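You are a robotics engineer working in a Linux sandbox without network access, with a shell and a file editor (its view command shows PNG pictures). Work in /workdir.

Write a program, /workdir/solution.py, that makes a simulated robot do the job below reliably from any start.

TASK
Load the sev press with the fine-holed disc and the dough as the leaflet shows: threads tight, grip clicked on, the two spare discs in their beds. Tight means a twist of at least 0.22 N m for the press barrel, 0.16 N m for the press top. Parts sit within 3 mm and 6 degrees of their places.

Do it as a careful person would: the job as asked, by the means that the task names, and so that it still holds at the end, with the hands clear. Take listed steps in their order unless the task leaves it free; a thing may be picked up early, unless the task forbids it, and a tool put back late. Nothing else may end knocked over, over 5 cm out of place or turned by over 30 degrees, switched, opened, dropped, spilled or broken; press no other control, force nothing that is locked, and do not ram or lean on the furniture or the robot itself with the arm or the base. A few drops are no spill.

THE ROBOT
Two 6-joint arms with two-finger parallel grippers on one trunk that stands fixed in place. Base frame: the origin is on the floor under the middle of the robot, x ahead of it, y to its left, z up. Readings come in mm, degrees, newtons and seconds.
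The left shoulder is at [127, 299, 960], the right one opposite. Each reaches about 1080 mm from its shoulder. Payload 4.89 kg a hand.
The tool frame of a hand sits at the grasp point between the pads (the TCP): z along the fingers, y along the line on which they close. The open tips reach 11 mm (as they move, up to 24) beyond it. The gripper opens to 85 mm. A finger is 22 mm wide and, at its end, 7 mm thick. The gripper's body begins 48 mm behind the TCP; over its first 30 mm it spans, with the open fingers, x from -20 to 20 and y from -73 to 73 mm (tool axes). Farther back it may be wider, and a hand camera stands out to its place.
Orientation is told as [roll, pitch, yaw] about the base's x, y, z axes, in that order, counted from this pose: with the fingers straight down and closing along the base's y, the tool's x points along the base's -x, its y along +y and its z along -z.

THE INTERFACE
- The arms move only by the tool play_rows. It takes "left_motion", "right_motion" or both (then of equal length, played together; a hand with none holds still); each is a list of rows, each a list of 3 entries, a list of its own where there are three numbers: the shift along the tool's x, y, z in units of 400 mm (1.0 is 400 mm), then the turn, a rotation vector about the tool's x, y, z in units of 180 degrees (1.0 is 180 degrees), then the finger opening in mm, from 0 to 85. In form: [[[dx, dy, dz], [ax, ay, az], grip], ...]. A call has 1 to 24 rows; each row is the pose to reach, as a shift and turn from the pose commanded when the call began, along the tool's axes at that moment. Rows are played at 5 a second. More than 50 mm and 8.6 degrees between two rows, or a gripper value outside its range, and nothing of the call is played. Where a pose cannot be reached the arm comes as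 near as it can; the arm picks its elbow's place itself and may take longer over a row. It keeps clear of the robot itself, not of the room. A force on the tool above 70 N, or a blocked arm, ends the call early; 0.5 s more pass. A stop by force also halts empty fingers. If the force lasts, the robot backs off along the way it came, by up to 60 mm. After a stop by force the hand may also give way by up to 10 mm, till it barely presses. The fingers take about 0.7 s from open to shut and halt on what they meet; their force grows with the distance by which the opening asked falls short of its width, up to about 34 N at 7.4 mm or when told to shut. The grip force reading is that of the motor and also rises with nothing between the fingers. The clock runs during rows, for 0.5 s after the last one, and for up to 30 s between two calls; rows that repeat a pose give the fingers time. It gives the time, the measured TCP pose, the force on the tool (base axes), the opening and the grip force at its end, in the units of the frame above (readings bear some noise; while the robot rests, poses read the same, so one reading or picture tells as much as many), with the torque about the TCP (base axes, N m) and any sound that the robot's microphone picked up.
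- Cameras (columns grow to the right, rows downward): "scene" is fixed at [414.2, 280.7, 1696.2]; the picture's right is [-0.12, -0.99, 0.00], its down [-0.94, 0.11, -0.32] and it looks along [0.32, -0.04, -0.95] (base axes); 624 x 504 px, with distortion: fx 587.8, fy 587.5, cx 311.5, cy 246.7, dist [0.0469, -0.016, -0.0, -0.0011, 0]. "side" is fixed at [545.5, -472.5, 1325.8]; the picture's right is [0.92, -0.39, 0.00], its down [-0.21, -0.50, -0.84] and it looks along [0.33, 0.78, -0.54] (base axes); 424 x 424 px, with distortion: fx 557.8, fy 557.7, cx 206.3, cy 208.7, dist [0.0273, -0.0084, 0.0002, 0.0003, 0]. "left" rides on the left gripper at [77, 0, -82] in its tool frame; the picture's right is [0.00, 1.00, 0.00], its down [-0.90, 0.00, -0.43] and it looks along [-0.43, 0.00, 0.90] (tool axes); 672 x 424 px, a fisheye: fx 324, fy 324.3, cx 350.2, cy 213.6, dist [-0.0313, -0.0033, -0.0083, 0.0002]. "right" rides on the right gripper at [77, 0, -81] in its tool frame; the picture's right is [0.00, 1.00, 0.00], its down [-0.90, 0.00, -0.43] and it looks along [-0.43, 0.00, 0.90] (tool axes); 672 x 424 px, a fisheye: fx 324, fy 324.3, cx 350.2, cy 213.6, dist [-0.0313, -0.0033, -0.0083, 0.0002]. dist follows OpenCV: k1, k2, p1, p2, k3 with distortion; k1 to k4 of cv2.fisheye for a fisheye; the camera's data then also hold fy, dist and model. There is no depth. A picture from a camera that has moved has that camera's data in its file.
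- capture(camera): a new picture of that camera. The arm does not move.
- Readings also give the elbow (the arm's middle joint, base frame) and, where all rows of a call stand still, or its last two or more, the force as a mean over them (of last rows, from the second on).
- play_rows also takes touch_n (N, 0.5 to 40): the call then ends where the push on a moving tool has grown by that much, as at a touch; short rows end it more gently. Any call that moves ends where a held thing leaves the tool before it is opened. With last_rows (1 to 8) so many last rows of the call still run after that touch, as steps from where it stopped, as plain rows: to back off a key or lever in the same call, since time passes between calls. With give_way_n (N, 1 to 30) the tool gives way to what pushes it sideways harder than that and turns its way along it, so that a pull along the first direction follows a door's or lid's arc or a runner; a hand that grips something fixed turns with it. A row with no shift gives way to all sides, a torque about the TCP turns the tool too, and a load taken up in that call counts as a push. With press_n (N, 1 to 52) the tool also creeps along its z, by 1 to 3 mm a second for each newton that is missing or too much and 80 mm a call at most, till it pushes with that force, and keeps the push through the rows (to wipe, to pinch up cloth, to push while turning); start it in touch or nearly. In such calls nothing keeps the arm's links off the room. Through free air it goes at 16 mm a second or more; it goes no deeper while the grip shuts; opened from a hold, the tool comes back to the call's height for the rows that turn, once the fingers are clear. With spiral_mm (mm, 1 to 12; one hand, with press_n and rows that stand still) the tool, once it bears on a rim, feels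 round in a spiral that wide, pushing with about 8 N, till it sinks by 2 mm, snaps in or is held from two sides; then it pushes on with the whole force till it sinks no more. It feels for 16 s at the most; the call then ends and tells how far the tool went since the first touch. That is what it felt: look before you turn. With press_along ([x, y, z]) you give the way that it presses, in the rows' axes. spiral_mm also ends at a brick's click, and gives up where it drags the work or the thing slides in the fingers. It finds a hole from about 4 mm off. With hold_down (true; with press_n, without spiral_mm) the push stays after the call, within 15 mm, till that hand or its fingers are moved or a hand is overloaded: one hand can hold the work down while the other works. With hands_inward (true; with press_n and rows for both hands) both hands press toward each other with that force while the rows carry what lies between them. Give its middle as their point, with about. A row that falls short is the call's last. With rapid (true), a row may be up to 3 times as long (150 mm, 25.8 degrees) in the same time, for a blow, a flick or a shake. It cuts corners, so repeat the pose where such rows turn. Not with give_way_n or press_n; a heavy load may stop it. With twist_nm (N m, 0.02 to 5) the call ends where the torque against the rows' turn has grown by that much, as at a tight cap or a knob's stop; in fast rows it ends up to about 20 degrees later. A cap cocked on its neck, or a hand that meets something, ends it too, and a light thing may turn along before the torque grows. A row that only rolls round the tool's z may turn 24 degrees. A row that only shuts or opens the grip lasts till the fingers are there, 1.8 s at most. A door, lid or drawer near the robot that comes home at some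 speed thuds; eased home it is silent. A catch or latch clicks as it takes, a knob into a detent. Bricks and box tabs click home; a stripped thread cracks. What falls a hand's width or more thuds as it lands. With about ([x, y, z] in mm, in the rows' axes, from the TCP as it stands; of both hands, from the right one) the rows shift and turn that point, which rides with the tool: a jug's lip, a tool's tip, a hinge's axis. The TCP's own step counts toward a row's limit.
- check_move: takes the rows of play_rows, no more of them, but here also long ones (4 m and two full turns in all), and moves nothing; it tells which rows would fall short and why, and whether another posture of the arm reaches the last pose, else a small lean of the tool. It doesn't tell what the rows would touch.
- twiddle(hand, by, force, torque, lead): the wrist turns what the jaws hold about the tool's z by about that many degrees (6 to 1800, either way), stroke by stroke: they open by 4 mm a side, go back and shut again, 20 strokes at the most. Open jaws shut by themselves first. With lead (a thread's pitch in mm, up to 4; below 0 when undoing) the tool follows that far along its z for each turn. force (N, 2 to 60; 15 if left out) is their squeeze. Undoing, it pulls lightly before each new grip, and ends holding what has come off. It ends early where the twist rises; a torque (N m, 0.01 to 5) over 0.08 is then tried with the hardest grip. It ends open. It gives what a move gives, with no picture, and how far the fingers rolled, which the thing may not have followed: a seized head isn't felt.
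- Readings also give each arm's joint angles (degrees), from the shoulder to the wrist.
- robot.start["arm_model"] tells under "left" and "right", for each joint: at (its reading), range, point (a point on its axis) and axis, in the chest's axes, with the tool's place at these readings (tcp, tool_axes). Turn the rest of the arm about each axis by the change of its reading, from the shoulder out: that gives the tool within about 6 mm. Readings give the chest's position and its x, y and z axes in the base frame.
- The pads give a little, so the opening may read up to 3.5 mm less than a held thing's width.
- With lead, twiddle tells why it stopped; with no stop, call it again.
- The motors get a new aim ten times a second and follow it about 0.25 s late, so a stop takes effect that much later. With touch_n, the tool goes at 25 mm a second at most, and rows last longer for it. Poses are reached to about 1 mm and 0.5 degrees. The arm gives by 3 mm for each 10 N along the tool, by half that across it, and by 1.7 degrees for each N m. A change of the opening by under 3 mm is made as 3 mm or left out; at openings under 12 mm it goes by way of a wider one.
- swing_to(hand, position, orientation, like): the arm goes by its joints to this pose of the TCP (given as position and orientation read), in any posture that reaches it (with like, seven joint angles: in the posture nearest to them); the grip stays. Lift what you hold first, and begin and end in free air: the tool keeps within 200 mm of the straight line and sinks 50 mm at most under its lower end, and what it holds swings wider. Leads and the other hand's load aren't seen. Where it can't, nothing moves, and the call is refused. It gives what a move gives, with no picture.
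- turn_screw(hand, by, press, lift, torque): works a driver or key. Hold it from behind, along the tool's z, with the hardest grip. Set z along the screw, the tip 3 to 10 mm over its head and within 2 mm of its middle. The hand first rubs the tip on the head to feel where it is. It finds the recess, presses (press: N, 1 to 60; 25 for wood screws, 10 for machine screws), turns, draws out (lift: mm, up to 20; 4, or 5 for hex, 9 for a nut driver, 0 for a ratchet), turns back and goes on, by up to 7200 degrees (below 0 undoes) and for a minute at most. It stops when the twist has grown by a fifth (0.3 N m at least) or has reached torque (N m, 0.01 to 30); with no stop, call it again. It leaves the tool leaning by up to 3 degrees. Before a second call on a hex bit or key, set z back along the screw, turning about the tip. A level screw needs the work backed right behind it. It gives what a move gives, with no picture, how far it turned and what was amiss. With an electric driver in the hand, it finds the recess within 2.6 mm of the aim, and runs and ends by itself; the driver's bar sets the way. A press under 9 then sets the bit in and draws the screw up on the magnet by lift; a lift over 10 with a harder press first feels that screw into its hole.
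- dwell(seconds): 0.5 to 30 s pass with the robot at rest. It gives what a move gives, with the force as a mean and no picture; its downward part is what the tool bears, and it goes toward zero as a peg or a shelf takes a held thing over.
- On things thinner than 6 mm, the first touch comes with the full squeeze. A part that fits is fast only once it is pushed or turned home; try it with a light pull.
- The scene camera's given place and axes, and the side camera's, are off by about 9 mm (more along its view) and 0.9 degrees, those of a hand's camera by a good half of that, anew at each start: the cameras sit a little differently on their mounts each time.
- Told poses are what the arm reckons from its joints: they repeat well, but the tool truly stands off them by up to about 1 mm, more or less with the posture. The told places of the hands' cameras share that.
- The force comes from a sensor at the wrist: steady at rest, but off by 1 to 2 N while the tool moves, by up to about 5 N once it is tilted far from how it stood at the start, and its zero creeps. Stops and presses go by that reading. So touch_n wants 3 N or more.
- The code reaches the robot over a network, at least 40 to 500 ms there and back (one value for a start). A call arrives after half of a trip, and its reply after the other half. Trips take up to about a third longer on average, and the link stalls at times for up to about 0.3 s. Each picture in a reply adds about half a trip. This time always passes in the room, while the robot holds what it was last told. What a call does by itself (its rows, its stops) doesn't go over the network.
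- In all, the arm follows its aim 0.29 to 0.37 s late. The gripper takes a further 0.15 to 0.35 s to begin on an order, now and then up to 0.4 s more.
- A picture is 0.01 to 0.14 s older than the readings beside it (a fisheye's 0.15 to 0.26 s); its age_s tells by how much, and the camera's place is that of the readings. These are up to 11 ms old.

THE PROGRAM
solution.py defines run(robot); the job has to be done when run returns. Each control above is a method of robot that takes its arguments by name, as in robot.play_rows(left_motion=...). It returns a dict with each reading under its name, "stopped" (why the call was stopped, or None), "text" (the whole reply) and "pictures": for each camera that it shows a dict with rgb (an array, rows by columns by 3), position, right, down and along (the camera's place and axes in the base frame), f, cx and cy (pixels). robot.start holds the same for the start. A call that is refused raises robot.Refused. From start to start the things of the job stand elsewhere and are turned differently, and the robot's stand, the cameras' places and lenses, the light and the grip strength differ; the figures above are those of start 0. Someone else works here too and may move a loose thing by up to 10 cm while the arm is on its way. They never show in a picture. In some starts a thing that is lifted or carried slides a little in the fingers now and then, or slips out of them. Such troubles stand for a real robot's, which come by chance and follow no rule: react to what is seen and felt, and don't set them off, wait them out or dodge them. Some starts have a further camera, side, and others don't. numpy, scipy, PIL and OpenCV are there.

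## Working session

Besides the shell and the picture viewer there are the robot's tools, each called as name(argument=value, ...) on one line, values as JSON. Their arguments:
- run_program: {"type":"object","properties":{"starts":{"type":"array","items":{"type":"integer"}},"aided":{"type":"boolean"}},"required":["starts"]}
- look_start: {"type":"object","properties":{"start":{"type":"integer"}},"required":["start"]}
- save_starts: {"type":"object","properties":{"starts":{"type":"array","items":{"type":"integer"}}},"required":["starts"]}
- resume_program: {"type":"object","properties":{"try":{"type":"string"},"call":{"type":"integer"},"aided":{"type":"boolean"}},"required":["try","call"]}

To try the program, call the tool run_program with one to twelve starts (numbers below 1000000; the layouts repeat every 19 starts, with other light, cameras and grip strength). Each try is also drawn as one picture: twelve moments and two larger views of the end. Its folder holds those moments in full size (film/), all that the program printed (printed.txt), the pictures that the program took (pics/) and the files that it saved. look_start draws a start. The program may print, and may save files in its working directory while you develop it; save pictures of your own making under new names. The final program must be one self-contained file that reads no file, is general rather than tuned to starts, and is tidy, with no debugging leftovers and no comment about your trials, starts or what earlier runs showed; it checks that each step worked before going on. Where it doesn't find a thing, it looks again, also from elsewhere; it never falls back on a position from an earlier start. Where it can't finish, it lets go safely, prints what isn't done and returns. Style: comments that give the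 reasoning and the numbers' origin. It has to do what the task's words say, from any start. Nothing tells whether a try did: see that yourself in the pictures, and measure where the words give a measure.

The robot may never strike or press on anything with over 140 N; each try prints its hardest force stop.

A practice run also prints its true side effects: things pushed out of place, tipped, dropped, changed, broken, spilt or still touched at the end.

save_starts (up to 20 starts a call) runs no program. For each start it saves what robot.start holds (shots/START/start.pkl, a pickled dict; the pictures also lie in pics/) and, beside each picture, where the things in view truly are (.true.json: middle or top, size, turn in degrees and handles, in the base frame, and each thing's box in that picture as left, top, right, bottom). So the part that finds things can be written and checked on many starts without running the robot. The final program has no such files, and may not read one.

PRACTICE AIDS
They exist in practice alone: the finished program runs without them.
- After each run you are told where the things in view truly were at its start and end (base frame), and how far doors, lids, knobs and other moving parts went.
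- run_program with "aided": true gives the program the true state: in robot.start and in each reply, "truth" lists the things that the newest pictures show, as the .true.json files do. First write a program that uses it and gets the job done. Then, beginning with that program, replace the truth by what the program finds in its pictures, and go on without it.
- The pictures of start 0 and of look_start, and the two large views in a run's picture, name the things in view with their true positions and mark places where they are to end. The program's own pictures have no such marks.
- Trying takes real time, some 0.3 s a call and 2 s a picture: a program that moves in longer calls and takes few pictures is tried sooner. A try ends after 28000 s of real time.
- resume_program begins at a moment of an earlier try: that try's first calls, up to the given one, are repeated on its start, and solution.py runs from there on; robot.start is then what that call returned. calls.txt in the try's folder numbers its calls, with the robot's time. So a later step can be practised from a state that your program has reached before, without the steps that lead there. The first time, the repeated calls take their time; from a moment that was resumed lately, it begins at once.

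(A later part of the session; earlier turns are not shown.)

```bash
cd /workdir && cat src/d_*.py src/e_*.py src/f_*.py
```

```text
# ---------------------------------------------------------------- finding things on the table

CELL = 2.0
GRID = np.stack(np.meshgrid(np.arange(520, 1200, CELL), np.arange(-220, 700, CELL), 0.0, indexing="ij"), -1)[:, :, 0]
# A part on its side has its axis this far from upright; plunger and grip rest on ends of unlike size.
LYING_TILT = {"barrel": 90.0, "dough": 90.0, "plunger": 98.6, "grip": 71.0}
ENDS_ALIKE = ("barrel", "dough")
LEAST_MATCH = 0.62  # a part matches about 0.9 of its edges, another thing's outline about half


def is_disc(part):
    return part.name.endswith("disc")


def is_lying(pose):
    return 45 < pose.tilt < 135


def middle(part, pose):
    points = body(part)
    return pose.of((points.min(0) + points.max(0)) / 2)


def end_for_end(part, pose):
    """A part whose ends look alike, described with the other end as its underside."""
    return pose @ Pose(body(part)[:, 2].max() * UP, turn(vec(180, 0, 0)))


def spun_in_place(part, pose, angle):
    return pose.spun(angle).shifted(middle(part, pose) - middle(part, pose.spun(angle)))


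def set_on(part, axes, z):
    """The part's pose with these axes and its lowest point at height z."""
    return Pose((z - (body(part) @ axes[2]).min() + DISC_HEIGHT * is_disc(part)) * UP, axes)  # a disc is its upper face


def resting(part, z, tilt=0.0):
    """The part at rest on a top at height z, in all its turns, 10 degrees apart."""
    period = part.period if tilt % 180 == 0 else 180 if part.name in ENDS_ALIKE else 360
    pose = set_on(part, turn(vec(0, tilt, 0)), z) if tilt else upright(z * UP)
    return [pose.spun(yaw) for yaw in range(0, period or 1, 10)]


def table_map(views, z, warmths, values):
    """For each cell of the grid at height z, the mean over the views of a value given to its warmth."""
    seen, total = 0.1, 0.0
    for view in views:
        pixels = view.project(GRID + z * UP)
        usable = sample(view.usable, pixels)
        total = total + usable * np.interp(sample(view.warmth, pixels), warmths, values)
        seen = seen + usable
    return total / seen


def likely_places(views, part, poses, count):
    """Places where the part's footprint, in one of the poses, is coloured and a band round it isn't."""
    widest = max(part.solids, key=lambda solid: np.ptp(solid[:, 0]))
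    # The table's warmth stays under 0.06. Wood has 0.15 (in a glare) to 0.4, brass up to 0.7; that
    # step sets the discs off from their board. Squaring quells what only some views put in a cell.
    wood = 0.75 if is_disc(part) else 1.0
    coloured = table_map(views, poses[0].of(widest)[:, 2].mean(), (0.06, 0.16, 0.4, 0.6), (0, wood, wood, 1)) ** 2
    scores = []
    for pose in poses:
        cells = (pose.of(body(part)) - middle(part, pose))[:, 1::-1] / CELL
        half = int(np.abs(cells).max()) + 8
        inside = np.zeros((2 * half + 1,) * 2, np.float32)
        cv2.fillConvexPoly(inside, cv2.convexHull(np.round(cells + half).astype(np.int32)), 1)
        band = cv2.dilate(inside, cv2.getStructuringElement(cv2.MORPH_ELLIPSE, (11, 11))) - inside
        if part is RING:  # the table shows through it
            cv2.circle(inside, (half, half), int(20 / CELL), 0, -1)
        scores.append(cv2.filter2D(coloured, -1, inside / inside.sum() - band / band.sum()))
    best, which = np.max(scores, 0), np.argmax(scores, 0)
    for _ in range(count):
        cell = np.unravel_index(best.argmax(), best.shape)
        if best[cell] < 0.05:
            return
        best[norm(GRID - GRID[cell]) < 25] = 0
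        pose = poses[which[cell]]
        pose = pose.shifted((GRID[cell] - middle(part, pose)) * (1, 1, 0))
        yield pose
        if len(poses) == 36:  # a footprint hardly tells one end from the other
            yield spun_in_place(part, pose, 180)


def locate(views, part, pose, radius=9.0):
    """The part's pose near a guess, at the same height, and how well its edges match there."""
    turns = is_lying(pose) or part.period and not is_disc(part)
    guesses = [spun_in_place(part, pose, angle) for angle in ((-6, -3, 0, 3, 6) if turns else (0,))]
    return fit(views, part, next(search(views, part, guesses, radius)), SLIDE_SPIN if turns else SLIDE, (3, 2, 2))


def stray_spots(views, part, table):
    """The middles of the things of the part's colour on which the views agree, largest first. The woods'
    yellowness stays under 0.3; brass has 0.4 to 0.6, the dough a little less. The grip has a redness
    of 0.3 to 0.4, the light wood 0.2."""
    cells = GRID[::2, ::2, None] + np.outer(table + np.arange(0, 160, 4), UP)
    votes = 0.0
    for view in views:
        pixels = view.project(cells.reshape(len(cells), -1, 3))
        colour = sample(view.redness + 0.13 if part is GRIP else view.yellowness, pixels)
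        votes = votes + sample(view.usable, pixels) * np.interp(colour, (0.25, 0.4), (-2, 1))
    labels, count = ndimage.label(ndimage.binary_dilation(votes.reshape(cells.shape[:3]) > 1.3))
    blobs = sorted((cells[labels == n + 1] for n in range(count)), key=len, reverse=True)
    return [blob.mean(0) for blob in blobs if 25 < np.ptp(blob[:, :2], axis=0).max() < 140]


def fallen_poses(views, part, spot, levels):
    """(match, pose), best first, for a part that has come to rest near the spot, however it lies, with
    its lowest point at one of these heights. A long part topples farther and needs finer angles."""
    size, found = np.ptp(body(part), axis=0).max(), []
    step, radius, pitch = (10, 77, 5.5) if size > 100 else (15, 50, 4.0)
    for tilt in range(0, 61 if is_disc(part) else 91 if part.name in ENDS_ALIKE else 181, step):
        yaws = np.linspace(0, 360, int(330 / step * np.sin(np.radians(tilt))) + 1, endpoint=False)
        axes = [turn(yaw * UP) @ turn(vec(0, tilt, 0)) @ turn(spin * UP)
                for yaw in yaws for spin in ((0, 20, 40) if part is RING else (0,))]
        poses = [set_on(part, R, z) for R in axes for z in levels]
        poses = [pose.shifted((spot - middle(part, pose)) * (1, 1, 0)) for pose in poses]
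        guesses = itertools.islice(search(views, part, poses, radius, pitch), 4)
        found += [fit(views, part, guess, np.eye(6), (8, 5, 3, 2, 2), least_shown=0.5)[::-1] for guess in guesses]
    found = sorted(found, key=lambda candidate: -candidate[0])[:10]
    found = [settled(views, part, *candidate, levels) for candidate in found]
    return sorted(found, key=lambda candidate: -candidate[0])


def settled(views, part, match, pose, levels):
    """Of a freely fitted pose and the nearest one that stands or lies plainly at one of the levels, the
    better one with its match. Three more freedoms raise any match by about 0.1, which is taken off."""
    if part.name in ENDS_ALIKE and pose.tilt > 90:
        pose = end_for_end(part, pose)
    if is_lying(pose):
        pose = Pose(pose.p, turn(pose.heading * UP) @ turn(vec(0, pose.tilt, 0)))
    tilt = min((0, 180, LYING_TILT.get(part.name, 90)), key=lambda tilt: abs(tilt - pose.tilt))
    axes = turn((pose.heading if tilt % 180 else pose.yaw) * UP) @ turn(vec(0, tilt, 0))
    plain = min((set_on(part, axes, z) for z in levels), key=lambda plain: abs(plain.p[2] - pose.p[2]))
    plain = locate(views, part, plain.shifted(pose.p * (1, 1, 0)))[0]
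    plain, plain_match = fit(views, part, plain, SLIDE_SPIN, (2, 2), least_shown=0.5)
    return (plain_match, plain) if plain_match > match - 0.1 else (match - 0.1, pose)


def slid_to(view, part, tool, in_hand):
    """A held part's pose in the tool's axes, after it may have slid along the pads or turned on them."""
    ways, pads, believed = tool.R.T, vec(0, 0, 10), tool @ in_hand
    shifts = np.c_[ways, np.zeros((3, 3))]
    guesses = [tool @ Pose(pads, turn(vec(0, angle, 0))) @ in_hand.shifted(-pads) for angle in range(-12, 13, 2)]
    near, near_match = fit([view], part, believed, shifts, (3, 2, 2))
    seen, match = fit([view], part, next(search([view], part, guesses, 10, 1.0, ways[[0, 2]])),
                      np.vstack([shifts, np.r_[0, 0, 0, ways[1]]]), (3, 2, 2))
    if match < near_match + 0.1:
        seen, match = near, near_match
    # One view errs by up to 2.5 mm along its rays, so only a change across them counts.
    old, new = believed.of(body(part)), seen.of(body(part))
    across = norm(np.cross(new - old, unit(old - view.camera.p))).max()
    return tool.inverse() @ seen if match > 0.7 and across > 1.6 else in_hand


def find_stand(views):
    """The stand's rough pose. The camera need not be calibrated, so each view judges it alone."""
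    guesses = []
    for guess in likely_places(views, STAND, resting(STAND, TABLE_HEIGHT), 4):
        pose, _ = locate(views, STAND, guess)
        guesses.append((sorted(fit([view], STAND, pose, SHIFT_SPIN)[1] for view in views)[-2], pose))
    match, pose = max(guesses, key=lambda guess: guess[0], default=(0, None))
    if match < 0.8:  # turned end for end, it still matches 0.7
        raise Trouble("the stand is not to be seen")
    return pose


def calibrate_roughly(views, stand):
    """Finds the stand in each view alone, and then the one pose and camera mount that explain them all."""
    marks, seen = STAND.solids[0][::16], []
    for view in views:
        alone, match = fit([view], STAND, locate([view], STAND, stand, 30)[0], np.eye(6))
        if match > 0.7:
            seen.append((view, view.project(alone.of(marks))))
    if len(seen) < 4:
        raise Trouble("too few views show the stand")

    def misses(guess):
        views[0].mount[:6] = guess[4:]
        pose = stand.shifted(guess[:3]).spun(guess[3])
        return np.r_[np.ravel([view.project(pose.of(marks)) - pixels for view, pixels in seen]), guess[4:] / 10]

    best = least_squares(misses, np.zeros(10), loss="soft_l1").x
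    views[0].mount[:6] = best[4:]
    return fit(views, STAND, stand.shifted(best[:3]).spun(best[3]), SHIFT_SPIN, calibrate=True)


def sightings(views, part, z, tilt=0.0):
    """(match, part, pose) for each place where the part seems to rest on a top at height z."""
    for guess in likely_places(views, part, resting(part, z, tilt), 14):
        pose, match = locate(views, part, guess, 22 if part is LEAFLET else 9)  # a slope's footprint is vague
        if match > LEAST_MATCH:
            yield match, part, pose


def disc_sightings(views, z):
    """From afar the fine holes hardly show, so a disc without a clear star or slots is the fine one."""
    for match, disc, pose in sightings(views, DISCS["fine-holed"], z):
        read, turned, likeness = max((read_disc(view, pose) for view in views), key=lambda guess: guess[2])
        yield (match, read, turned) if likeness > 0.42 else (match, disc, pose)


# ---------------------------------------------------------------- the hand

CAMERA_PLACE = vec(76.9, 0, -81.4)  # in the tool's axes


class Hand:
    """One arm. Rows count from the pose last commanded, the aim. A free move ends some 0.3 mm off it,
    by chance, so the aim is reckoned on and only nudged by the readings. After a stop, or where the
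    two disagree, it is taken from the reading."""

    def __init__(self, robot, side):
        self.robot, self.side = robot, side
        self.mount, self.frame_offsets = np.zeros(9), []
        self.opening, self.snapped = 85.0, False
        self.read(robot.start)

    def read(self, reply, aim=None):
        def value(name):
            return np.array(reply[f"{self.side}_{name}"], float)

        axes = Rotation.from_euler("xyz", value("orientation"), degrees=True).as_matrix() @ FINGERS_DOWN
        self.pose = self.aim = Pose(value("position"), axes)
        self.force, self.torque = value("ft_force"), value("wrist_torque")
        self.width, self.squeeze = float(value("grip_width")), float(value("grip_force"))
        self.stopped = reply.get("stopped")
        self.snapped |= any(sound in str(reply.get("heard")) for sound in ("snap", "click"))
        if aim and not self.stopped:
            shift, twist = self.pose.p - aim.p, turn_between(aim.R, axes)
            if norm(shift) < 1.4 and norm(twist) < 0.8:
                self.aim = Pose(aim.p + 0.15 * shift, aim.R @ turn(0.15 * twist))

    def rows(self, poses):
        return [[(self.aim.into(pose.p) / 400).tolist(), (turn_between(self.aim.R, pose.R) / 180).tolist(),
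                 float(self.opening)] for pose in poses]

    def play(self, poses, **options):
        """Plays the poses as rows. Gives the reason if that was stopped."""
        for first in range(0, len(poses), 24):
            batch = poses[first:first + 24]
            self.read(self.robot.play_rows(**{f"{self.side}_motion": self.rows(batch)}, **options), batch[-1])
            if self.stopped:
                break
        return self.stopped

    def move(self, target, step=20.0, sweep=8.0, **options):
        return self.play(line(self.aim, target, step, sweep)[1:], **options)

    def settle(self, target, point=(0, 0, 0), within=0.7):
        """Goes to the pose, and does so anew till this point of the tool ends near enough to its place."""
        self.move(target, step=6)
        for _ in range(5):
            if norm((target.of(point) - self.pose.of(point))[:2]) < within:
                break
            self.play([target.shifted(vec(0, 0.8, 1.5))] * 2 + [target])

    def lower_to(self, z, force=3.0, step=1.0):
        """Goes straight down, gently. Tells whether the hand met something."""
        return bool(self.move(self.aim.at_height(z), step=step, touch_n=force))

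    def push_to(self, z, force):
        """Pushes down to that height, with no more than this force. The arm gives, so it takes a few goes."""
        for _ in range(5):
            if self.pose.p[2] > z:
                self.lower_to(z - 1, force, step=3)
        self.lift(np.clip(self.force[2] / 2, 0, 8))

    def lift(self, height, step=5.0):
        return self.move(self.aim.raised(height), step=step)

    def open_to(self, opening):
        self.opening = float(np.clip(opening, 0, 85))
        self.play([self.aim] * 2)

    def look(self):
        """A picture from the hand's camera, with the fingers blanked out. The camera's told place and
        the tool's differ by a steady mm or so; that is taken out, so that sight and motion agree."""
        self.play([self.aim])  # a picture is up to 0.26 s older than its pose: come to rest first
        picture = self.robot.capture(camera=self.side)["pictures"][self.side]
        self.frame_offsets.append(self.pose.of(CAMERA_PLACE) - picture["position"])
        self.mount[6:] = np.mean(self.frame_offsets, 0)
        view = View(picture, self.mount)
        for box in corners(hand_boxes(self.width)):
            view.hide(self.pose.of(box))
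        return view


# ---------------------------------------------------------------- room for the hand

SHOULDER = vec(60, 420, 960)  # of the left arm; this and the links' lengths are from its arm_model
FULL_STRETCH = 812.0  # upper arm and forearm are 817 together
CAMERA_BOX = ((20, -25, -125), (102, 25, -72))
WRIST_RADIUS = 62.0


def wrist_joints(tool):
    """The middles of the left arm's three wrist joints, from the forearm out."""
    third = tool.of((0, 0, -242))
    x, y, _ = third - SHOULDER
    swing = np.arctan2(y, x) + np.arcsin(134 / max(np.hypot(x, y), 134))
    leftward = vec(-np.sin(swing), np.cos(swing), 0)
    second = third - 100 * unit(np.cross(tool.R[:, 2], leftward))
    return np.array([second + 134 * leftward, second, third])


def stretch(tool):
    return norm(wrist_joints(tool)[0] - SHOULDER)


def within_reach(tool):
    """The pose, drawn towards the shoulder as far as the arm's length asks."""
    while stretch(tool) > FULL_STRETCH:
        tool = tool.shifted(2 * unit((SHOULDER - tool.p) * (1, 1, 0)))
    return tool


def can_reach(point):
    """Whether the left hand gets there, leaning as far as it does for a grasp."""
    x, y, _ = point - SHOULDER
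    return stretch(Pose(point, tool_axes(np.degrees(np.arctan2(y, x)), 30))) < FULL_STRETCH


def right_hand_on(point):
    """The right tool's pose for holding an upright rod there from the side, if the arm is long enough.
    Tipped down a little, the hand reaches farther, but its fingers take up more of the rod."""
    mirrored = point * (1, -1, 1)  # the arms are mirror images
    x, y, _ = mirrored - SHOULDER
    yaw = np.degrees(np.arctan2(y, x))
    for lean in (75, 70):
        axes = tool_axes(yaw, lean)
        tool = Pose(mirrored - 15 * axes[:, 2], axes)
        if stretch(tool) < FULL_STRETCH:
            return Pose(tool.p * (1, -1, 1), tool_axes(-yaw, lean))
    return None


def surface(part):
    """Points 6 to 8 mm apart on the walls of the part's solids."""
    points = []
    for solid in part.solids:
        rim = cv2.convexHull(solid[:, :2].astype(np.float32))[:, 0]
        rim = np.vstack([rim, rim[:1]])
        length = np.r_[0, np.cumsum(norm(np.diff(rim, axis=0)))]
        x, y = (np.interp(np.arange(0, length[-1], 6), length, column) for column in rim.T)
        low, high = solid[:, 2].min(), solid[:, 2].max()
        points += [np.c_[x, y, np.full_like(x, z)] for z in np.linspace(low, high, int((high - low) / 8) + 2)]
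    return np.vstack(points)


def over_stand(stand, points, margin=0.0):
    return np.all(np.abs(stand.into(points)[..., :2]) < vec(STAND_LENGTH, STAND_WIDTH) / 2 + margin, -1)


class Scene:
    """What is known to stand where."""

    def __init__(self):
        self.table = TABLE_HEIGHT
        self.poses, self.points = {}, {}
        self.firm_ground = []  # where things have stood; between these places is table for sure

    def note(self, part, pose):
        self.poses[part.name] = pose
        self.points[part.name] = pose.of(LEAFLET_FACE if part is LEAFLET else surface(part))

    def forget(self, part):
        self.poses.pop(part.name, None)
        self.points.pop(part.name, None)

    def shift_table(self, rise):
        self.table += rise
        self.poses = {name: pose.raised(rise) for name, pose in self.poses.items()}

    def obstacles(self, without=()):
        skipped = [part.name for part in without]
        return np.vstack([np.zeros((0, 3))] + [p for name, p in self.points.items() if name not in skipped])

    def update(self, views, parts):
        """Finds these parts anew and gives their matches. The best are taken first, and each claims its place."""
        found = []
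        for part in itertools.filterfalse(is_disc, parts):
            for tilt in {0.0, LYING_TILT.get(part.name, 0.0)}:
                found += sightings(views, part, self.table, tilt)
        if any(map(is_disc, parts)):
            found += [*disc_sightings(views, self.table + POST_HEIGHT), *disc_sightings(views, self.table)]
        wanted, matches, claimed = {part.name for part in parts}, {}, []
        self.firm_ground += list(self.points["stand"][::10])
        for match, part, pose in sorted(found, key=lambda sighting: -sighting[0]):
            place = middle(part, pose)
            free = not over_stand(self.poses["stand"], place) and all(norm((place - p)[:2]) > 35 for p, _ in claimed)
            if free and part.name in wanted - set(matches):
                matches[part.name] = match
                claimed.append((place, pose.of(body(part))))
                self.note(part, pose)
                if match > 0.75:
                    self.firm_ground.append(place)
                if is_disc(part) and pose.p[2] > self.table + 1:  # its post stays when it goes
                    self.points[f"post of the {part.name}"] = pose.of(circle(25, 0, corners=24))
        # Whatever else is strongly coloured, such as folded clothes, is taken to be 45 mm high.
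        views = copy.deepcopy(views)
        for view, solid in itertools.product(views, [s for _, s in claimed] + [self.points["stand"]]):
            view.hide(solid)
        others = GRID[::4, ::4][table_map(views, self.table + 25, (-0.5, -0.4, 0.5, 0.6), (1, 0, 0, 1))[::4, ::4] > 0.8]
        self.points["other things"] = np.vstack([others + (self.table + z) * UP for z in (15, 30, 45)])
        return matches

    def claim(self, part, pose):
        """Notes a part that was taken for some other thing."""
        self.note(part, pose)
        others = self.points["other things"]
        self.points["other things"] = others[norm((others - middle(part, pose))[:, :2]) > 75]

    def free_places(self, part, poses):
        """(penalty, pose) for these resting poses at a few free spots of the table near the part."""
        here, places = middle(part, self.poses[part.name]) * (1, 1, 0), []
        ground = np.array(self.firm_ground)[:, :2]
        # The table stands square to the robot to within a few degrees, that is 20 mm over this area.
        box = corners(np.array([(ground.min(0) + 20, ground.max(0) - 20)]))[0]
        hull = cv2.convexHull(np.vstack([ground, box]).astype(np.float32))
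        others = self.obstacles([part])
        others = cKDTree(others[others[:, 2] < self.table + 50, :2])
        for spot in sorted(GRID[::12, ::12].reshape(-1, 3), key=lambda spot: norm(spot - here)):
            inland = cv2.pointPolygonTest(hull, tuple(spot[:2]), True)
            if inland < 8 or over_stand(self.poses["stand"], spot) or len(places) > 100:
                continue
            for pose in poses:
                pose = pose.shifted(spot - middle(part, pose) * (1, 1, 0))
                if others.query(pose.of(surface(part))[:, :2])[0].min() > 16:
                    places.append((0.05 * norm(spot - here) + 0.2 * max(0, 40 - inland), pose))
        return places

    def clearance(self, tool, opening, obstacles, load=None):
        """The gap from the hand, its wrist and its load (points in the tool's axes) to the obstacles.
        The table counts too, but not for the fingertips."""
        bulk = [CAMERA_BOX] if load is None else [CAMERA_BOX, (load.min(0), load.max(0))]
        low, high = np.vstack([hand_boxes(opening), bulk]).transpose(1, 0, 2)
        near = tool.into(obstacles[norm(obstacles - tool.p) < 200])[:, None]
        wrist = wrist_joints(tool)
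        wrist = np.vstack([wrist, (wrist[1:] + wrist[:-1]) / 2])
        return min(norm(near - np.clip(near, low, high)).min(initial=np.inf),
                   norm(obstacles[::3, None] - wrist).min(initial=np.inf) - WRIST_RADIUS,
                   tool.of(corners(np.array(bulk, float)))[..., 2].min() - self.table,
                   wrist[:, 2].min() - WRIST_RADIUS - self.table)

    def cost(self, tool, opening, obstacles, rise):
        """How awkward a pose is, from which the hand has to rise by so much: infinite if it won't do.
        Best is an upright, unturned hand with 25 mm of room, on an arm that is neither stretched nor
        folded and doesn't stand out to the left of the table, where a wall may be."""
        wrist, reach = wrist_joints(tool), max(stretch(tool), stretch(tool.raised(rise)))
        last_joint = np.degrees(np.arccos(np.clip(unit(wrist[1] - wrist[2]) @ tool.R[:, 0], -1, 1)))
        if reach > FULL_STRETCH or stretch(tool) < 300 or max(last_joint, abs(tool.yaw)) > 162:
            return np.inf
        gap = self.clearance(tool, opening, obstacles)
        if gap < 1.5:
            return np.inf
        excess = max(0, reach - 785) + max(0, 380 - stretch(tool)) / 3 + max(0, wrist[0, 1] - 670)
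        return 200 / min(gap, 25) + 0.6 * (180 - tool.tilt) + 0.03 * abs(tool.yaw) + 0.4 * excess

    def route(self, start, goal, opening, load=None):
        """Up, across and down, at the least height that leaves 15 mm of room."""
        obstacles = self.obstacles()
        lowest = max(start.p[2], goal.p[2])
        for z in np.arange(lowest, max(lowest, self.table + 330) + 1, 10):
            across = [within_reach(pose) for pose in line(start.at_height(z), goal.at_height(z), 28)]
            if all(self.clearance(pose, opening, obstacles, load) > 15 for pose in across):
                # Each corner is in twice, so that the arm doesn't cut it.
                return line(start, across[0], 20)[1:] + across + line(across[-1], goal, 20)
        raise Trouble("there is no free way for the hand")
```

```bash
cd /workdir && sed -n 1,260p src/g_*.py
```

```text
# ---------------------------------------------------------------- taking, carrying and fitting

# How a part is held: the jaws' reading, the height on the part's axis that comes between the pads,
# and how far the tips reach past that point.
Hold = namedtuple("Hold", "width height past")
HOLDS = {"ring": Hold(56.3, 14.5, 4),  # by its round neck, clear of the six-sided foot
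         "barrel": Hold(49.5, 90, 15),  # any deeper, and its rim would meet the knuckles
         "dough": Hold(37.0, 42, 10),  # 3 mm short of its width; see `pinch`
         "plunger": Hold(12, 97, 12),
         "top": Hold(57.3, 12, 2.5),  # barely, since the rod comes up through it towards the palm
         "grip": Hold(41.6, 25, 10),
         **{disc.name: Hold(48.8, 1.2, 3.2) for disc in DISCS.values()}}
LYING_HOLDS = {"barrel": Hold(49.5, 66, 8), "dough": Hold(37.4, 33, 8), "plunger": Hold(12, 62, 7),
               "top": Hold(57.3, 7, 8), "grip": Hold(41.6, 25, 8)}
DEEP_TOP_HOLD = Hold(57.3, 8, 5)  # for when there is no rod
Grasp = namedtuple("Grasp", "hold yaw lean flipped", defaults=(0, False))

# Place, yaw and lean of the tool for seeing the table's working area from 300 mm above it.
VIEWPOINTS = [((700, 400), 0, 0), ((700, 100), 0, 0), ((870, 130), 0, 10), ((880, 400), 0, 5)]
OTHER_VIEWPOINTS = [((790, 440), -70, -10), ((780, 230), -70, -5), ((760, 100), 70, -5), ((760, 440), 70, 0)]
# Where a part that has caught on a rim is tried next; the seats have about 0.9 mm of play.
FEELING_OFFSETS = np.vstack([np.zeros(3), circle(1.0, 0, corners=6), circle(2.0, 0, corners=12)])
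PITCH = 2.0  # of both threads
LOADED_STAND_CENTRE = (-25, 0, 14)  # the press, in the pocket, weighs nearly as much as the stand
STAND_RECESSES = STAND._replace(solids=[])  # these are sharp, while its outer edges are rounded


def as_grasped(part, pose, grasp):
    """The same part in the same place; end for end if the grasp is flipped, and turned like the hand if
    it is round and stands."""
    if grasp.flipped:
        return end_for_end(part, pose)
    if part.period or is_lying(pose):
        return pose
    return Pose(pose.p, pose.tipping @ (tool_axes(grasp.yaw) if pose.tilt > 90 else turn(grasp.yaw * UP)))


def lying_hold(part):
    if part.name not in LYING_HOLDS:
        raise Trouble(f"the {part.name} cannot be set upright")
    return LYING_HOLDS[part.name]


def jaw_gap(hold):
    """The opening with which the jaws go round a part; more round the soft dough and the thin rod."""
    return hold.width + (14 if hold.width > 40 else 22)


def fingertips_at(point, yaw, lean):
    """The tool's pose that puts the tips of the shut fingers at the point."""
    axes = tool_axes(yaw, lean)
    return Pose(point - tip_reach(0) * axes[:, 2], axes)


class Worker:
    """The left hand's skills."""

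    def __init__(self, robot):
        self.hand, self.scene = Hand(robot, "left"), Scene()
        self.loose = [*DISCS.values(), RING, BARREL, DOUGH, PLUNGER, TOP, GRIP]
        self.fitted = [STAND]
        self.held = None  # the part in the hand
        self.in_hand = self.taken_from = None  # its pose in the tool's axes, and where it stood
        self.failed_yaw = {}  # of each part's last grasp that didn't hold
        self.let_go_at = {}  # where each part was when it last left the hand
        self.overrun = np.zeros(3)  # how far the hand went on after what stopped it

    # ---- moving and looking

    def travel(self, goal):
        hand, start = self.hand, self.hand.pose
        load = self.in_hand.of(body(self.held)) if self.held else None
        stopped = hand.play(self.scene.route(start, goal, max(hand.width, hand.opening), load))
        way = (hand.pose.p - start.p) * (1, 1, 0)
        self.overrun = unit(way) * min(norm(way), 45 if stopped else 0)  # a stop comes 0.3 s late
        if stopped or norm(hand.pose.p - goal.p) > 8:
            raise Trouble(f"the hand did not arrive ({stopped})")

    def look_from(self, tool, room):
        """A picture with the open hand at that pose, or so much higher that it has this room."""
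        while self.scene.clearance(within_reach(tool), 85, self.scene.obstacles()) < room:
            tool = tool.raised(8)
        if self.scene.clearance(self.hand.pose, 85, self.scene.obstacles()) < 4:
            self.hand.lift(25, step=8)  # the fingers have no room to open down there
        self.hand.opening = 85
        self.travel(within_reach(tool))
        return self.hand.look()

    def overview(self, viewpoints, height=300.0):
        return [self.look_from(Pose(vec(*place, self.scene.table + height), tool_axes(yaw, lean)), 18)
                for place, yaw, lean in viewpoints]

    def inspect(self, point, yaws=(-60, 60)):
        """Close views from unlike sides, beginning with the nearest."""
        yaws = sorted(yaws, key=lambda yaw: abs(yaw - self.hand.pose.yaw))
        return [self.look_from(Pose(point + 45 * UP, tool_axes(yaw)), 18) for yaw in yaws]

    def calibrate(self):
        """Fits the stand and the camera's mount together. Views with the hand turned both ways show the
        mount's shift, views from two heights its tilt. The high ones also tell where it is safe to go low.
        Sight hardly tells the table's height from the camera's, so that is felt."""
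        self.hand.mount[:6], self.scene = 0, Scene()
        far = self.overview(VIEWPOINTS)
        try:
            stand = find_stand(far)
        except Trouble:
            far = self.overview(OTHER_VIEWPOINTS)
            stand = find_stand(far)
        x, y, _ = stand.p
        views = self.overview([((x, y + 17), 90, 0), ((x - 40, y), 0, 20), ((x, y - 17), -90, 0)], 200)
        stand, match = calibrate_roughly(far + views, stand)
        if match < 0.75:
            raise Trouble("the views of the stand disagree")
        self.scene.table = stand.p[2]
        self.scene.note(STAND, stand)
        self.scene.update(far, [*self.loose, LEAFLET])
        views += self.inspect(stand.p + (STAND_HEIGHT + 10) * UP, (-90, 0, 90))
        flat_spot = stand.of((np.mean([*BED_X.values()]), 32, STAND_HEIGHT))
        excess = self.feel_top(flat_spot)
        self.hand.lift(25)
        stand, match = fit(far + views, STAND_RECESSES, stand.raised(excess), SLIDE_SPIN, (8, 6, 4, 3, 2, 2), True)
        if match < 0.7 or abs(excess) > 6:
            raise Trouble("the views of the stand disagree")
        self.scene.shift_table(stand.p[2] - self.scene.table)
        self.scene.note(STAND, stand)

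    def hide(self, views, parts):
        for view, part in itertools.product(views, parts):
            if part.name in self.scene.poses:
                view.hide(self.scene.points[part.name])

    def find(self, part):
        """The part's pose. If that isn't known, the table is looked over, from other sides too."""
        for viewpoints in (VIEWPOINTS, OTHER_VIEWPOINTS):
            if part.name not in self.scene.poses:
                self.survey(part, self.overview(viewpoints))
        if part.name not in self.scene.poses:
            raise Trouble(f"the {part.name} is not to be seen")
        return self.scene.poses[part.name]

    def survey(self, part, views):
        """Finds the loose parts anew. This one may have fallen and lie anyhow, so each place where it
        might be gets a close look, till one leaves no doubt."""
        scene = self.scene
        self.check_stand(views)
        spots = [middle(part, scene.poses.pop(part.name))] if part.name in scene.update(views, self.loose) else []
        if part.name in self.let_go_at:
            spots.append(self.let_go_at[part.name])
        self.hide(views, [*self.loose, LEAFLET] + [STAND] * (part is GRIP))  # the stand is reddish too
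        spots += [spot for spot in stray_spots(views, part, scene.table) if can_reach(spot)][:3]
        best, looked_at = LEAST_MATCH, []
        for spot in spots:
            if best < 0.76 and can_reach(spot) and all(norm((spot - other)[:2]) > 25 for other in looked_at):
                looked_at.append(spot)
                match, pose = self.look_closely(part, spot)
                if match > best:
                    best = match
                    scene.claim(part, pose)

    def look_closely(self, part, spot):
        """The best match and pose of the part near a spot."""
        scene, points = self.scene, self.scene.obstacles([part])
        levels = list(scene.table + vec(0, BOARD_HEIGHT, POST_HEIGHT, STAND_HEIGHT))
        highest = points[norm((points - spot)[:, :2]) < 45, 2].max(initial=levels[-1])
        levels += [highest] * int(highest > levels[-1] + 5)
        views = self.inspect(vec(*spot[:2], highest + body(part)[:, 2].max() + 10), (-80, 0, 80))
        self.hide(views, [other for other in self.loose + self.fitted[1:] if other is not part and not is_disc(other)])
        for match, pose in fallen_poses(views, part, spot, levels):
            if not is_disc(part):
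                return match, pose
            read, pose, likeness = max((read_disc(view, pose) for view in views), key=lambda guess: guess[2])
            if read is part and likeness > 0.3:
                return match, pose
        return 0.0, None

    def check_stand(self, views):
        """Sees that the stand is where it was, to within what a single view errs."""
        old = self.scene.poses["stand"]
        self.hide(views, self.fitted[1:])
        pose, match = locate(views, STAND, old)
        if match < 0.5 or norm(pose.p - old.p) > 4 or abs(wrap(pose.yaw - old.yaw)) > 2.5:
            raise StandMoved("the stand is not where it was")

    def refind_stand(self):
        """Finds the stand from afar, and then closely. What is fitted has gone along with it."""
        views, old = self.overview(VIEWPOINTS), self.scene.poses["stand"]
        guesses = [old, *likely_places(views, STAND, resting(STAND, self.scene.table), 3)]
        pose, match = max((locate(views, STAND, g) for g in guesses if abs(wrap(g.yaw - old.yaw)) < 90),
                          key=lambda found: found[1])
        if match > 0.5:
            self.move_stand(pose)
            views = self.inspect(pose.p + (STAND_HEIGHT + 10) * UP, (-90, 0, 90))
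            self.hide(views, self.fitted[1:])
            pose, match = locate(views, STAND, pose)
        if match < LEAST_MATCH:
            raise Trouble("the stand is not to be seen")
        self.move_stand(pose)

    def move_stand(self, pose):
        change = pose @ self.scene.poses["stand"].inverse()
        for part in self.fitted:
            self.scene.note(part, change @ self.scene.poses[part.name])

    # ---- taking a part

    def tool_for(self, part, pose, grasp):
        """The tool's pose for a grasp. Over a lying part the yaw counts from its axis."""
        hold, lean = grasp.hold, np.radians(grasp.lean)
        point = as_grasped(part, pose, grasp).of((0, 0, hold.height))
        corner = hold.past * np.cos(lean) + 11 * abs(np.sin(lean))  # of a tip, below that point
        if is_lying(pose):
            axes = tool_axes(wrap(grasp.yaw + pose.heading), grasp.lean)
        else:
            axes = pose.tipping @ tool_axes(grasp.yaw, grasp.lean)
            point[2] += corner - hold.past
        floor = pose.of(body(part))[:, 2].min() - DISC_HEIGHT * is_disc(part)  # a disc is drawn by its upper face
        if not (is_disc(part) and abs(floor - self.scene.table - POST_HEIGHT) < 0.5):  # a post is narrower
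            point[2] = max(point[2], floor + 0.3 + corner)
        return Pose(point - (tip_reach(hold.width) - hold.past) * axes[:, 2], axes)

    def plan(self, part, grasps, targets, rise, receivers=()):
        """The least awkward pair of a grasp and one of the (penalty, pose) at which the part may end."""
        pose, opening = self.scene.poses[part.name], jaw_gap(grasps[0].hold)
        round_part, round_target = self.scene.obstacles([part]), self.scene.obstacles([part, *receivers])
        tools = [self.tool_for(part, pose, grasp) for grasp in grasps]
        # The hand comes straight down, so its jaws have to be nearly level.
        costs = vec(*(self.scene.cost(t, opening, round_part, 45) if abs(t.R[2, 1]) < 0.15 else np.inf for t in tools))
        if part.name in self.failed_yaw:
            costs += [15 * np.cos(np.radians(tool.yaw - self.failed_yaw[part.name])) ** 2 for tool in tools]
        least, best = np.inf, None
        for index in np.argsort(costs):
            tool_on_part = as_grasped(part, pose, grasps[index]).inverse() @ tools[index]
            for penalty, target in targets:
                if costs[index] + penalty + 8 < least:  # no pose costs less than 8
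                    total = costs[index] + penalty + self.scene.cost(target @ tool_on_part, opening, round_target, rise)
                    if total < least:
                        least, best = total, (grasps[index], target)
        if best is None:
            raise NoRoom(f"there is no room to take the {part.name}")
        return best

    def confirm(self, part, views):
        """Notes where the part is now, since it may have been moved."""
        pose, match = locate(views, part, self.scene.poses.pop(part.name))
        if is_disc(part):
            read, pose, likeness = read_disc(views[0], pose)
            match *= read is part and likeness > 0.3
        if match < LEAST_MATCH - 0.1:  # less will do where it is expected
            raise Trouble(f"the {part.name} is not where it was")
        self.scene.note(part, pose)
        return pose

    def take(self, part, grasp):
        hand = self.hand
        hover = self.tool_for(part, self.scene.poses[part.name], grasp)
        pose = self.confirm(part, [self.look_from(hover.at_height(self.scene.points[part.name][:, 2].max() + 42), 8)])
        tool = self.tool_for(part, pose, grasp)
        hand.opening = jaw_gap(grasp.hold)
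        hand.move(within_reach(tool.at_height(hand.pose.p[2])), step=2)
        if hand.move(tool.raised(4), step=5, touch_n=5):
```

```bash
cd /workdir && sed -n 261,510p src/g_*.py
```

```text
            raise Trouble(f"the hand met something over the {part.name}")
        # The tips reach 3 mm farther as they shut on a disc; they should just brush what it lies on.
        if is_disc(part) and hand.lower_to(tool.p[2] - 4):
            pose = pose.at_height(hand.pose.p[2] - tip_reach(hand.width)) if pose.tilt < 1 else pose
            tool = tool.at_height(hand.pose.p[2] + 1.6)
        hand.move(tool)
        self.grip(part, grasp.hold)
        self.taken_from = as_grasped(part, pose, grasp)
        in_hand = hand.pose.inverse() @ self.taken_from
        self.in_hand = in_hand.shifted(in_hand.of((0, 0, grasp.hold.height)) * (0, -1, 0))  # the jaws centre it
        self.held = part
        self.scene.forget(part)
        if hand.lift(12):
            raise Trouble(f"the {part.name} did not come up")

    def grip(self, part, hold):
        hand = self.hand
        if part is DOUGH:
            firm = self.pinch(hold.width)
        else:
            hand.open_to(hold.width - 9)  # 7.4 mm short gives the full force
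            firm = not hand.stopped and abs(hand.width - hold.width) < 3.5 and hand.squeeze > 1
        if not firm:
            self.failed_yaw[part.name] = hand.pose.yaw
            hand.open_to(jaw_gap(hold))
            raise Trouble(f"the jaws did not get hold of the {part.name}")

    def pinch(self, opening):
        """Closes lightly on the dough and tells whether that will bear its weight, which takes 1.3 N.
        Jaws that meet something may drive 7.4 mm past the opening asked for a moment, and the dough
        dents at 30 mm; so they can't be asked for less, though they land up to a mm off."""
        hand = self.hand
        for _ in range(6):
            hand.open_to(opening + 10)
            hand.opening, squeezes = opening, []
            for _ in range(7):  # the jaws are at rest after two of these; each reading errs by 0.35 N
                hand.play([hand.aim])
                squeezes.append(hand.squeeze)
            squeeze = np.mean(np.minimum(squeezes[2:], 2.5))
            # The roll gives 2.1 mm a newton. It isn't quite round: under 40 mm, another side is better.
            if squeeze > 1.35 or hand.width + 2.1 * squeeze < 39.8:
                break
        return squeeze > 1.35

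    def fetch(self, part, seat, rise, hold=None, receivers=None):
        """Takes the part in a way that suits its seat, and carries it to so far above that. Gives the seat,
        turned as the part is."""
        if self.find(part).tilt > 135:
            self.lay_down(part)
            self.scene.poses.pop(part.name)  # it settles on its side in its own way
        if is_lying(self.find(part)):
            self.stand_up(part)
        if self.find(part).tilt > 60:
            raise Trouble(f"the {part.name} is upside down")
        leans = (0,) if is_disc(part) else (0, 10, 20, 30)  # leaning lengthens the reach by 4 mm a degree
        grasps = [Grasp(hold or HOLDS[part.name], yaw, lean) for yaw in range(-150, 151, 10) for lean in leans]
        targets = [(0, seat.spun(angle)) for angle in range(0, 360, part.period or 20)]
        grasp, target = self.plan(part, grasps, targets, rise, receivers or self.fitted)
        self.take(part, grasp)
        self.carry(target, rise)
        return target

    def stand_up(self, part, ends=None):
        """Takes a lying part with the hand leaning one way and sets it on end by leaning the other way."""
        grasps = [Grasp(lying_hold(part), yaw, lean, flipped) for yaw in (0, 180)
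                  for lean in (-60, -55, -45, -30, 30) for flipped in ends or {False, part.name in ENDS_ALIKE}]
        poses = [upright(self.scene.table * UP, yaw) for yaw in range(0, 360, 30)]
        try:
            self.tip_over(part, grasps, self.scene.free_places(part, poses))
        except NoRoom:  # an upright hand needs less; it moves the part for the next try
            self.lay_down(part)
            self.scene.poses.pop(part.name)
            raise

    def lay_down(self, part):
        """The first half of turning a part over, since near the table the hand can lean through 90
        degrees only. The part is laid where the grasp for the second half has room too."""
        scene, hold, flipped = self.scene, lying_hold(part), part.name in ENDS_ALIKE
        lying = resting(part, scene.table, 86 if part is TOP else 90)[0]  # the top's boss would tip it back
        others, targets = scene.obstacles([part]), []
        second = [Grasp(hold, yaw + 180 * flipped, lean, flipped) for yaw, lean in ((180, 30), (0, -50))]
        for penalty, pose in scene.free_places(part, [lying.spun(yaw) for yaw in range(0, 360, 30)]):
            penalty += min(scene.cost(self.tool_for(part, pose, grasp), jaw_gap(hold), others, 45) for grasp in second)
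            targets += [(penalty, pose), (penalty, pose @ upright((0, 0, 0), 180))]
        if is_lying(scene.poses[part.name]):
            grasps = [Grasp(hold, yaw, lean) for yaw in (0, 180) for lean in (-30, -15, 0, 15, 30)]
        else:
            grasps = [Grasp(hold, yaw, lean) for yaw in range(-150, 151, 30) for lean in (-60, -55, -45, 30, 45)]
        self.tip_over(part, grasps, targets)

    def tip_over(self, part, grasps, targets):
        grasp, target = self.plan(part, grasps, targets, 60)
        self.take(part, grasp)
        self.put_down(target)

    # ---- with a part in the hand

    def holding(self):
        hand = self.hand
        if self.held is DOUGH:
            return hand.squeeze > 0.4
        return self.held and hand.squeeze > 1 and hand.width > hand.opening + 3

    def tool_at(self, target):
        """The tool's pose that puts the held part at the target."""
        return target @ self.in_hand.inverse()

    def check_hold(self):
        """Feels that the part is still held and looks how. Gives the view, without the part."""
        hand, part = self.hand, self.held
        if not self.holding():
            raise Trouble(f"the {part.name} has slipped out")
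        view = hand.look()
        self.in_hand = slid_to(view, SQUEEZED_DOUGH if part is DOUGH else part, hand.pose, self.in_hand)
        view.hide((hand.pose @ self.in_hand).of(body(part)))
        return view

    def carry(self, target, height):
        self.travel(within_reach(self.tool_at(target.raised(height))))
        view = self.check_hold()
        if over_stand(self.scene.poses["stand"], target.p):
            self.check_stand([view])

    def insert(self, target, depth):
        """Lowers the held part into a seat of that depth, and gives how far above its target it ends.
        Where it catches on the rim, it is lifted and tried a little aside: rubbing would drag the light
        stand along."""
        hand = self.hand
        for count, offset in enumerate(FEELING_OFFSETS):
            tool = self.tool_at(target)
            hand.settle(tool.raised(depth + 3).shifted(offset), self.in_hand.p)
            if self.holding():
                hand.lower_to(tool.p[2] - (3 if self.held is DOUGH else 5))
            short = hand.pose.p[2] - tool.p[2]
            if short < depth / 2 and self.holding():
                return short
            hand.lift(3)
            if count % 6 == 0 or not self.holding():
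                self.check_hold()
        raise Trouble(f"the {self.held.name} does not go in")

    def put_down(self, target):
        hand, part = self.hand, self.held
        self.carry(target, 22)
        tool = self.tool_at(target)
        hand.move(tool.raised(7), step=5)
        # The lightly held dough slides in the jaws sooner than it is felt.
        met = hand.lower_to(tool.p[2] - (2 if part is DOUGH else 6)) or part is DOUGH
        if not met or not self.holding():
            raise Trouble(f"the {part.name} was not set down")
        self.scene.note(part, target)
        self.release()

    def release(self, by=14.0):
        self.let_go_at[self.held.name] = middle(self.held, self.hand.pose @ self.in_hand) - self.overrun
        self.hand.open_to(self.hand.width + by)
        self.held = None

    def let_go(self):
        """After trouble: puts what is still held back where it stood, or failing that, right below."""
        if self.holding():
            with contextlib.suppress(Trouble):
                self.put_down(self.taken_from)
        if self.holding():
            self.hand.lower_to(self.scene.table, step=3)
        if self.held:
            self.release()

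    # ---- turning and pushing

    def screw_on(self, part, torque):
        """Turns a part that rests on its thread clockwise till it is tight."""
        hand, hold = self.hand, HOLDS[part.name]
        tool = self.tool_for(part, self.scene.poses[part.name], Grasp(hold, 150))
        hand.opening = jaw_gap(hold)
        self.travel(within_reach(tool.at_height(hand.pose.p[2])))
        if hand.move(tool.raised(3), step=5, touch_n=5):
            raise Trouble(f"the hand met something over the {part.name}")
        for _ in range(8):  # three turns seat it, and it may take one more to catch the thread
            hand.settle(tool)
            self.grip(part, hold)
            height = hand.pose.p[2]
            # The thread runs at 0.04 N m; a regrip alone changes the reading by up to 0.1.
            seated = hand.move(hand.aim.spun(-250), sweep=6, press_n=5, twist_nm=0.14)
            tool = tool.raised(-np.clip(height - hand.pose.p[2], 0, PITCH * 250 / 360))
            tight = seated and self.tighten(torque)
            hand.open_to(jaw_gap(hold))
            hand.lift(3)  # takes back the push
            if tight:
                return
        raise Trouble(f"the {part.name} does not tighten")

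    def tighten(self, torque):
        """Turns on in small steps and reads the torque at rest. It climbs slowly over the last 25
        degrees of a thread, then by 0.1 N m a degree."""
        hand = self.hand
        end = max(hand.pose.yaw - 70, -155)
        while hand.torque[2] < torque and hand.pose.yaw > end:
            angle = -4 if hand.torque[2] < 0.18 else -1.5
            hand.play([hand.aim.spun(angle / 2)] + [hand.aim.spun(angle)] * 2)
        return hand.torque[2] >= torque

    def feel_top(self, point):
        """Sets the shut fingertips on what should end at this point. Gives how much higher they meet it;
        they go 8 mm lower at most."""
        hand = self.hand
        tools = [fingertips_at(point, 0, lean) for lean in (0, 3, 6, 10)]
        tool = next((t for t in tools if stretch(t.raised(10)) < FULL_STRETCH), tools[-1])
        self.travel(within_reach(tool.raised(32)))
        hand.open_to(0)
        if not hand.move(tool.raised(6), step=5, touch_n=3):
            hand.lower_to(tool.p[2] - 8)
        return hand.pose.p[2] - tool.p[2]

    def push_stand(self, shift):
        """Slides the stand along one of its axes with the shut fingers. They push towards its centre of
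        weight, so that it hardly turns."""
        hand, scene, stand = self.hand, self.scene, self.scene.poses["stand"]
        inward = max([*np.eye(3)[:2], *-np.eye(3)[:2]], key=lambda axis: stand.R @ axis @ shift)
        way = stand.R @ inward
        shift = way * (way @ shift)
        face = stand.of(np.where(inward, -inward * (STAND_LENGTH, STAND_WIDTH, 0) / 2, LOADED_STAND_CENTRE))
        tools = [fingertips_at(face - 24 * way, yaw, lean)
                 for yaw in range(-150, 151, 15) for lean in range(-30, 31, 15)]
        near, far = scene.obstacles() - 10 * way, scene.obstacles(self.fitted) - shift
        costs = [scene.cost(tool, 0, np.vstack([near, far]), 40) for tool in tools]
        if min(costs) == np.inf:
            raise Trouble("there is no room to push the stand")
        tool = tools[np.argmin(costs)]
        self.travel(within_reach(tool.at_height(hand.pose.p[2])))
        hand.open_to(0)
        self.travel(tool.raised(30))
        if hand.lower_to(tool.p[2], force=5, step=4) or not hand.move(tool.shifted(25 * way), step=2, touch_n=3):
            raise Trouble("the fingers did not come to the stand's side")
        hand.move(hand.aim.shifted(shift + 6 * way), step=2.5)  # the arm gives 6 mm before the stand slides
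        self.move_stand(stand.shifted(shift))
        hand.move(hand.aim.shifted(-15 * way), step=4)
        self.travel(within_reach(hand.pose.at_height(stand.p[2] + 260)))
        self.refind_stand()
```

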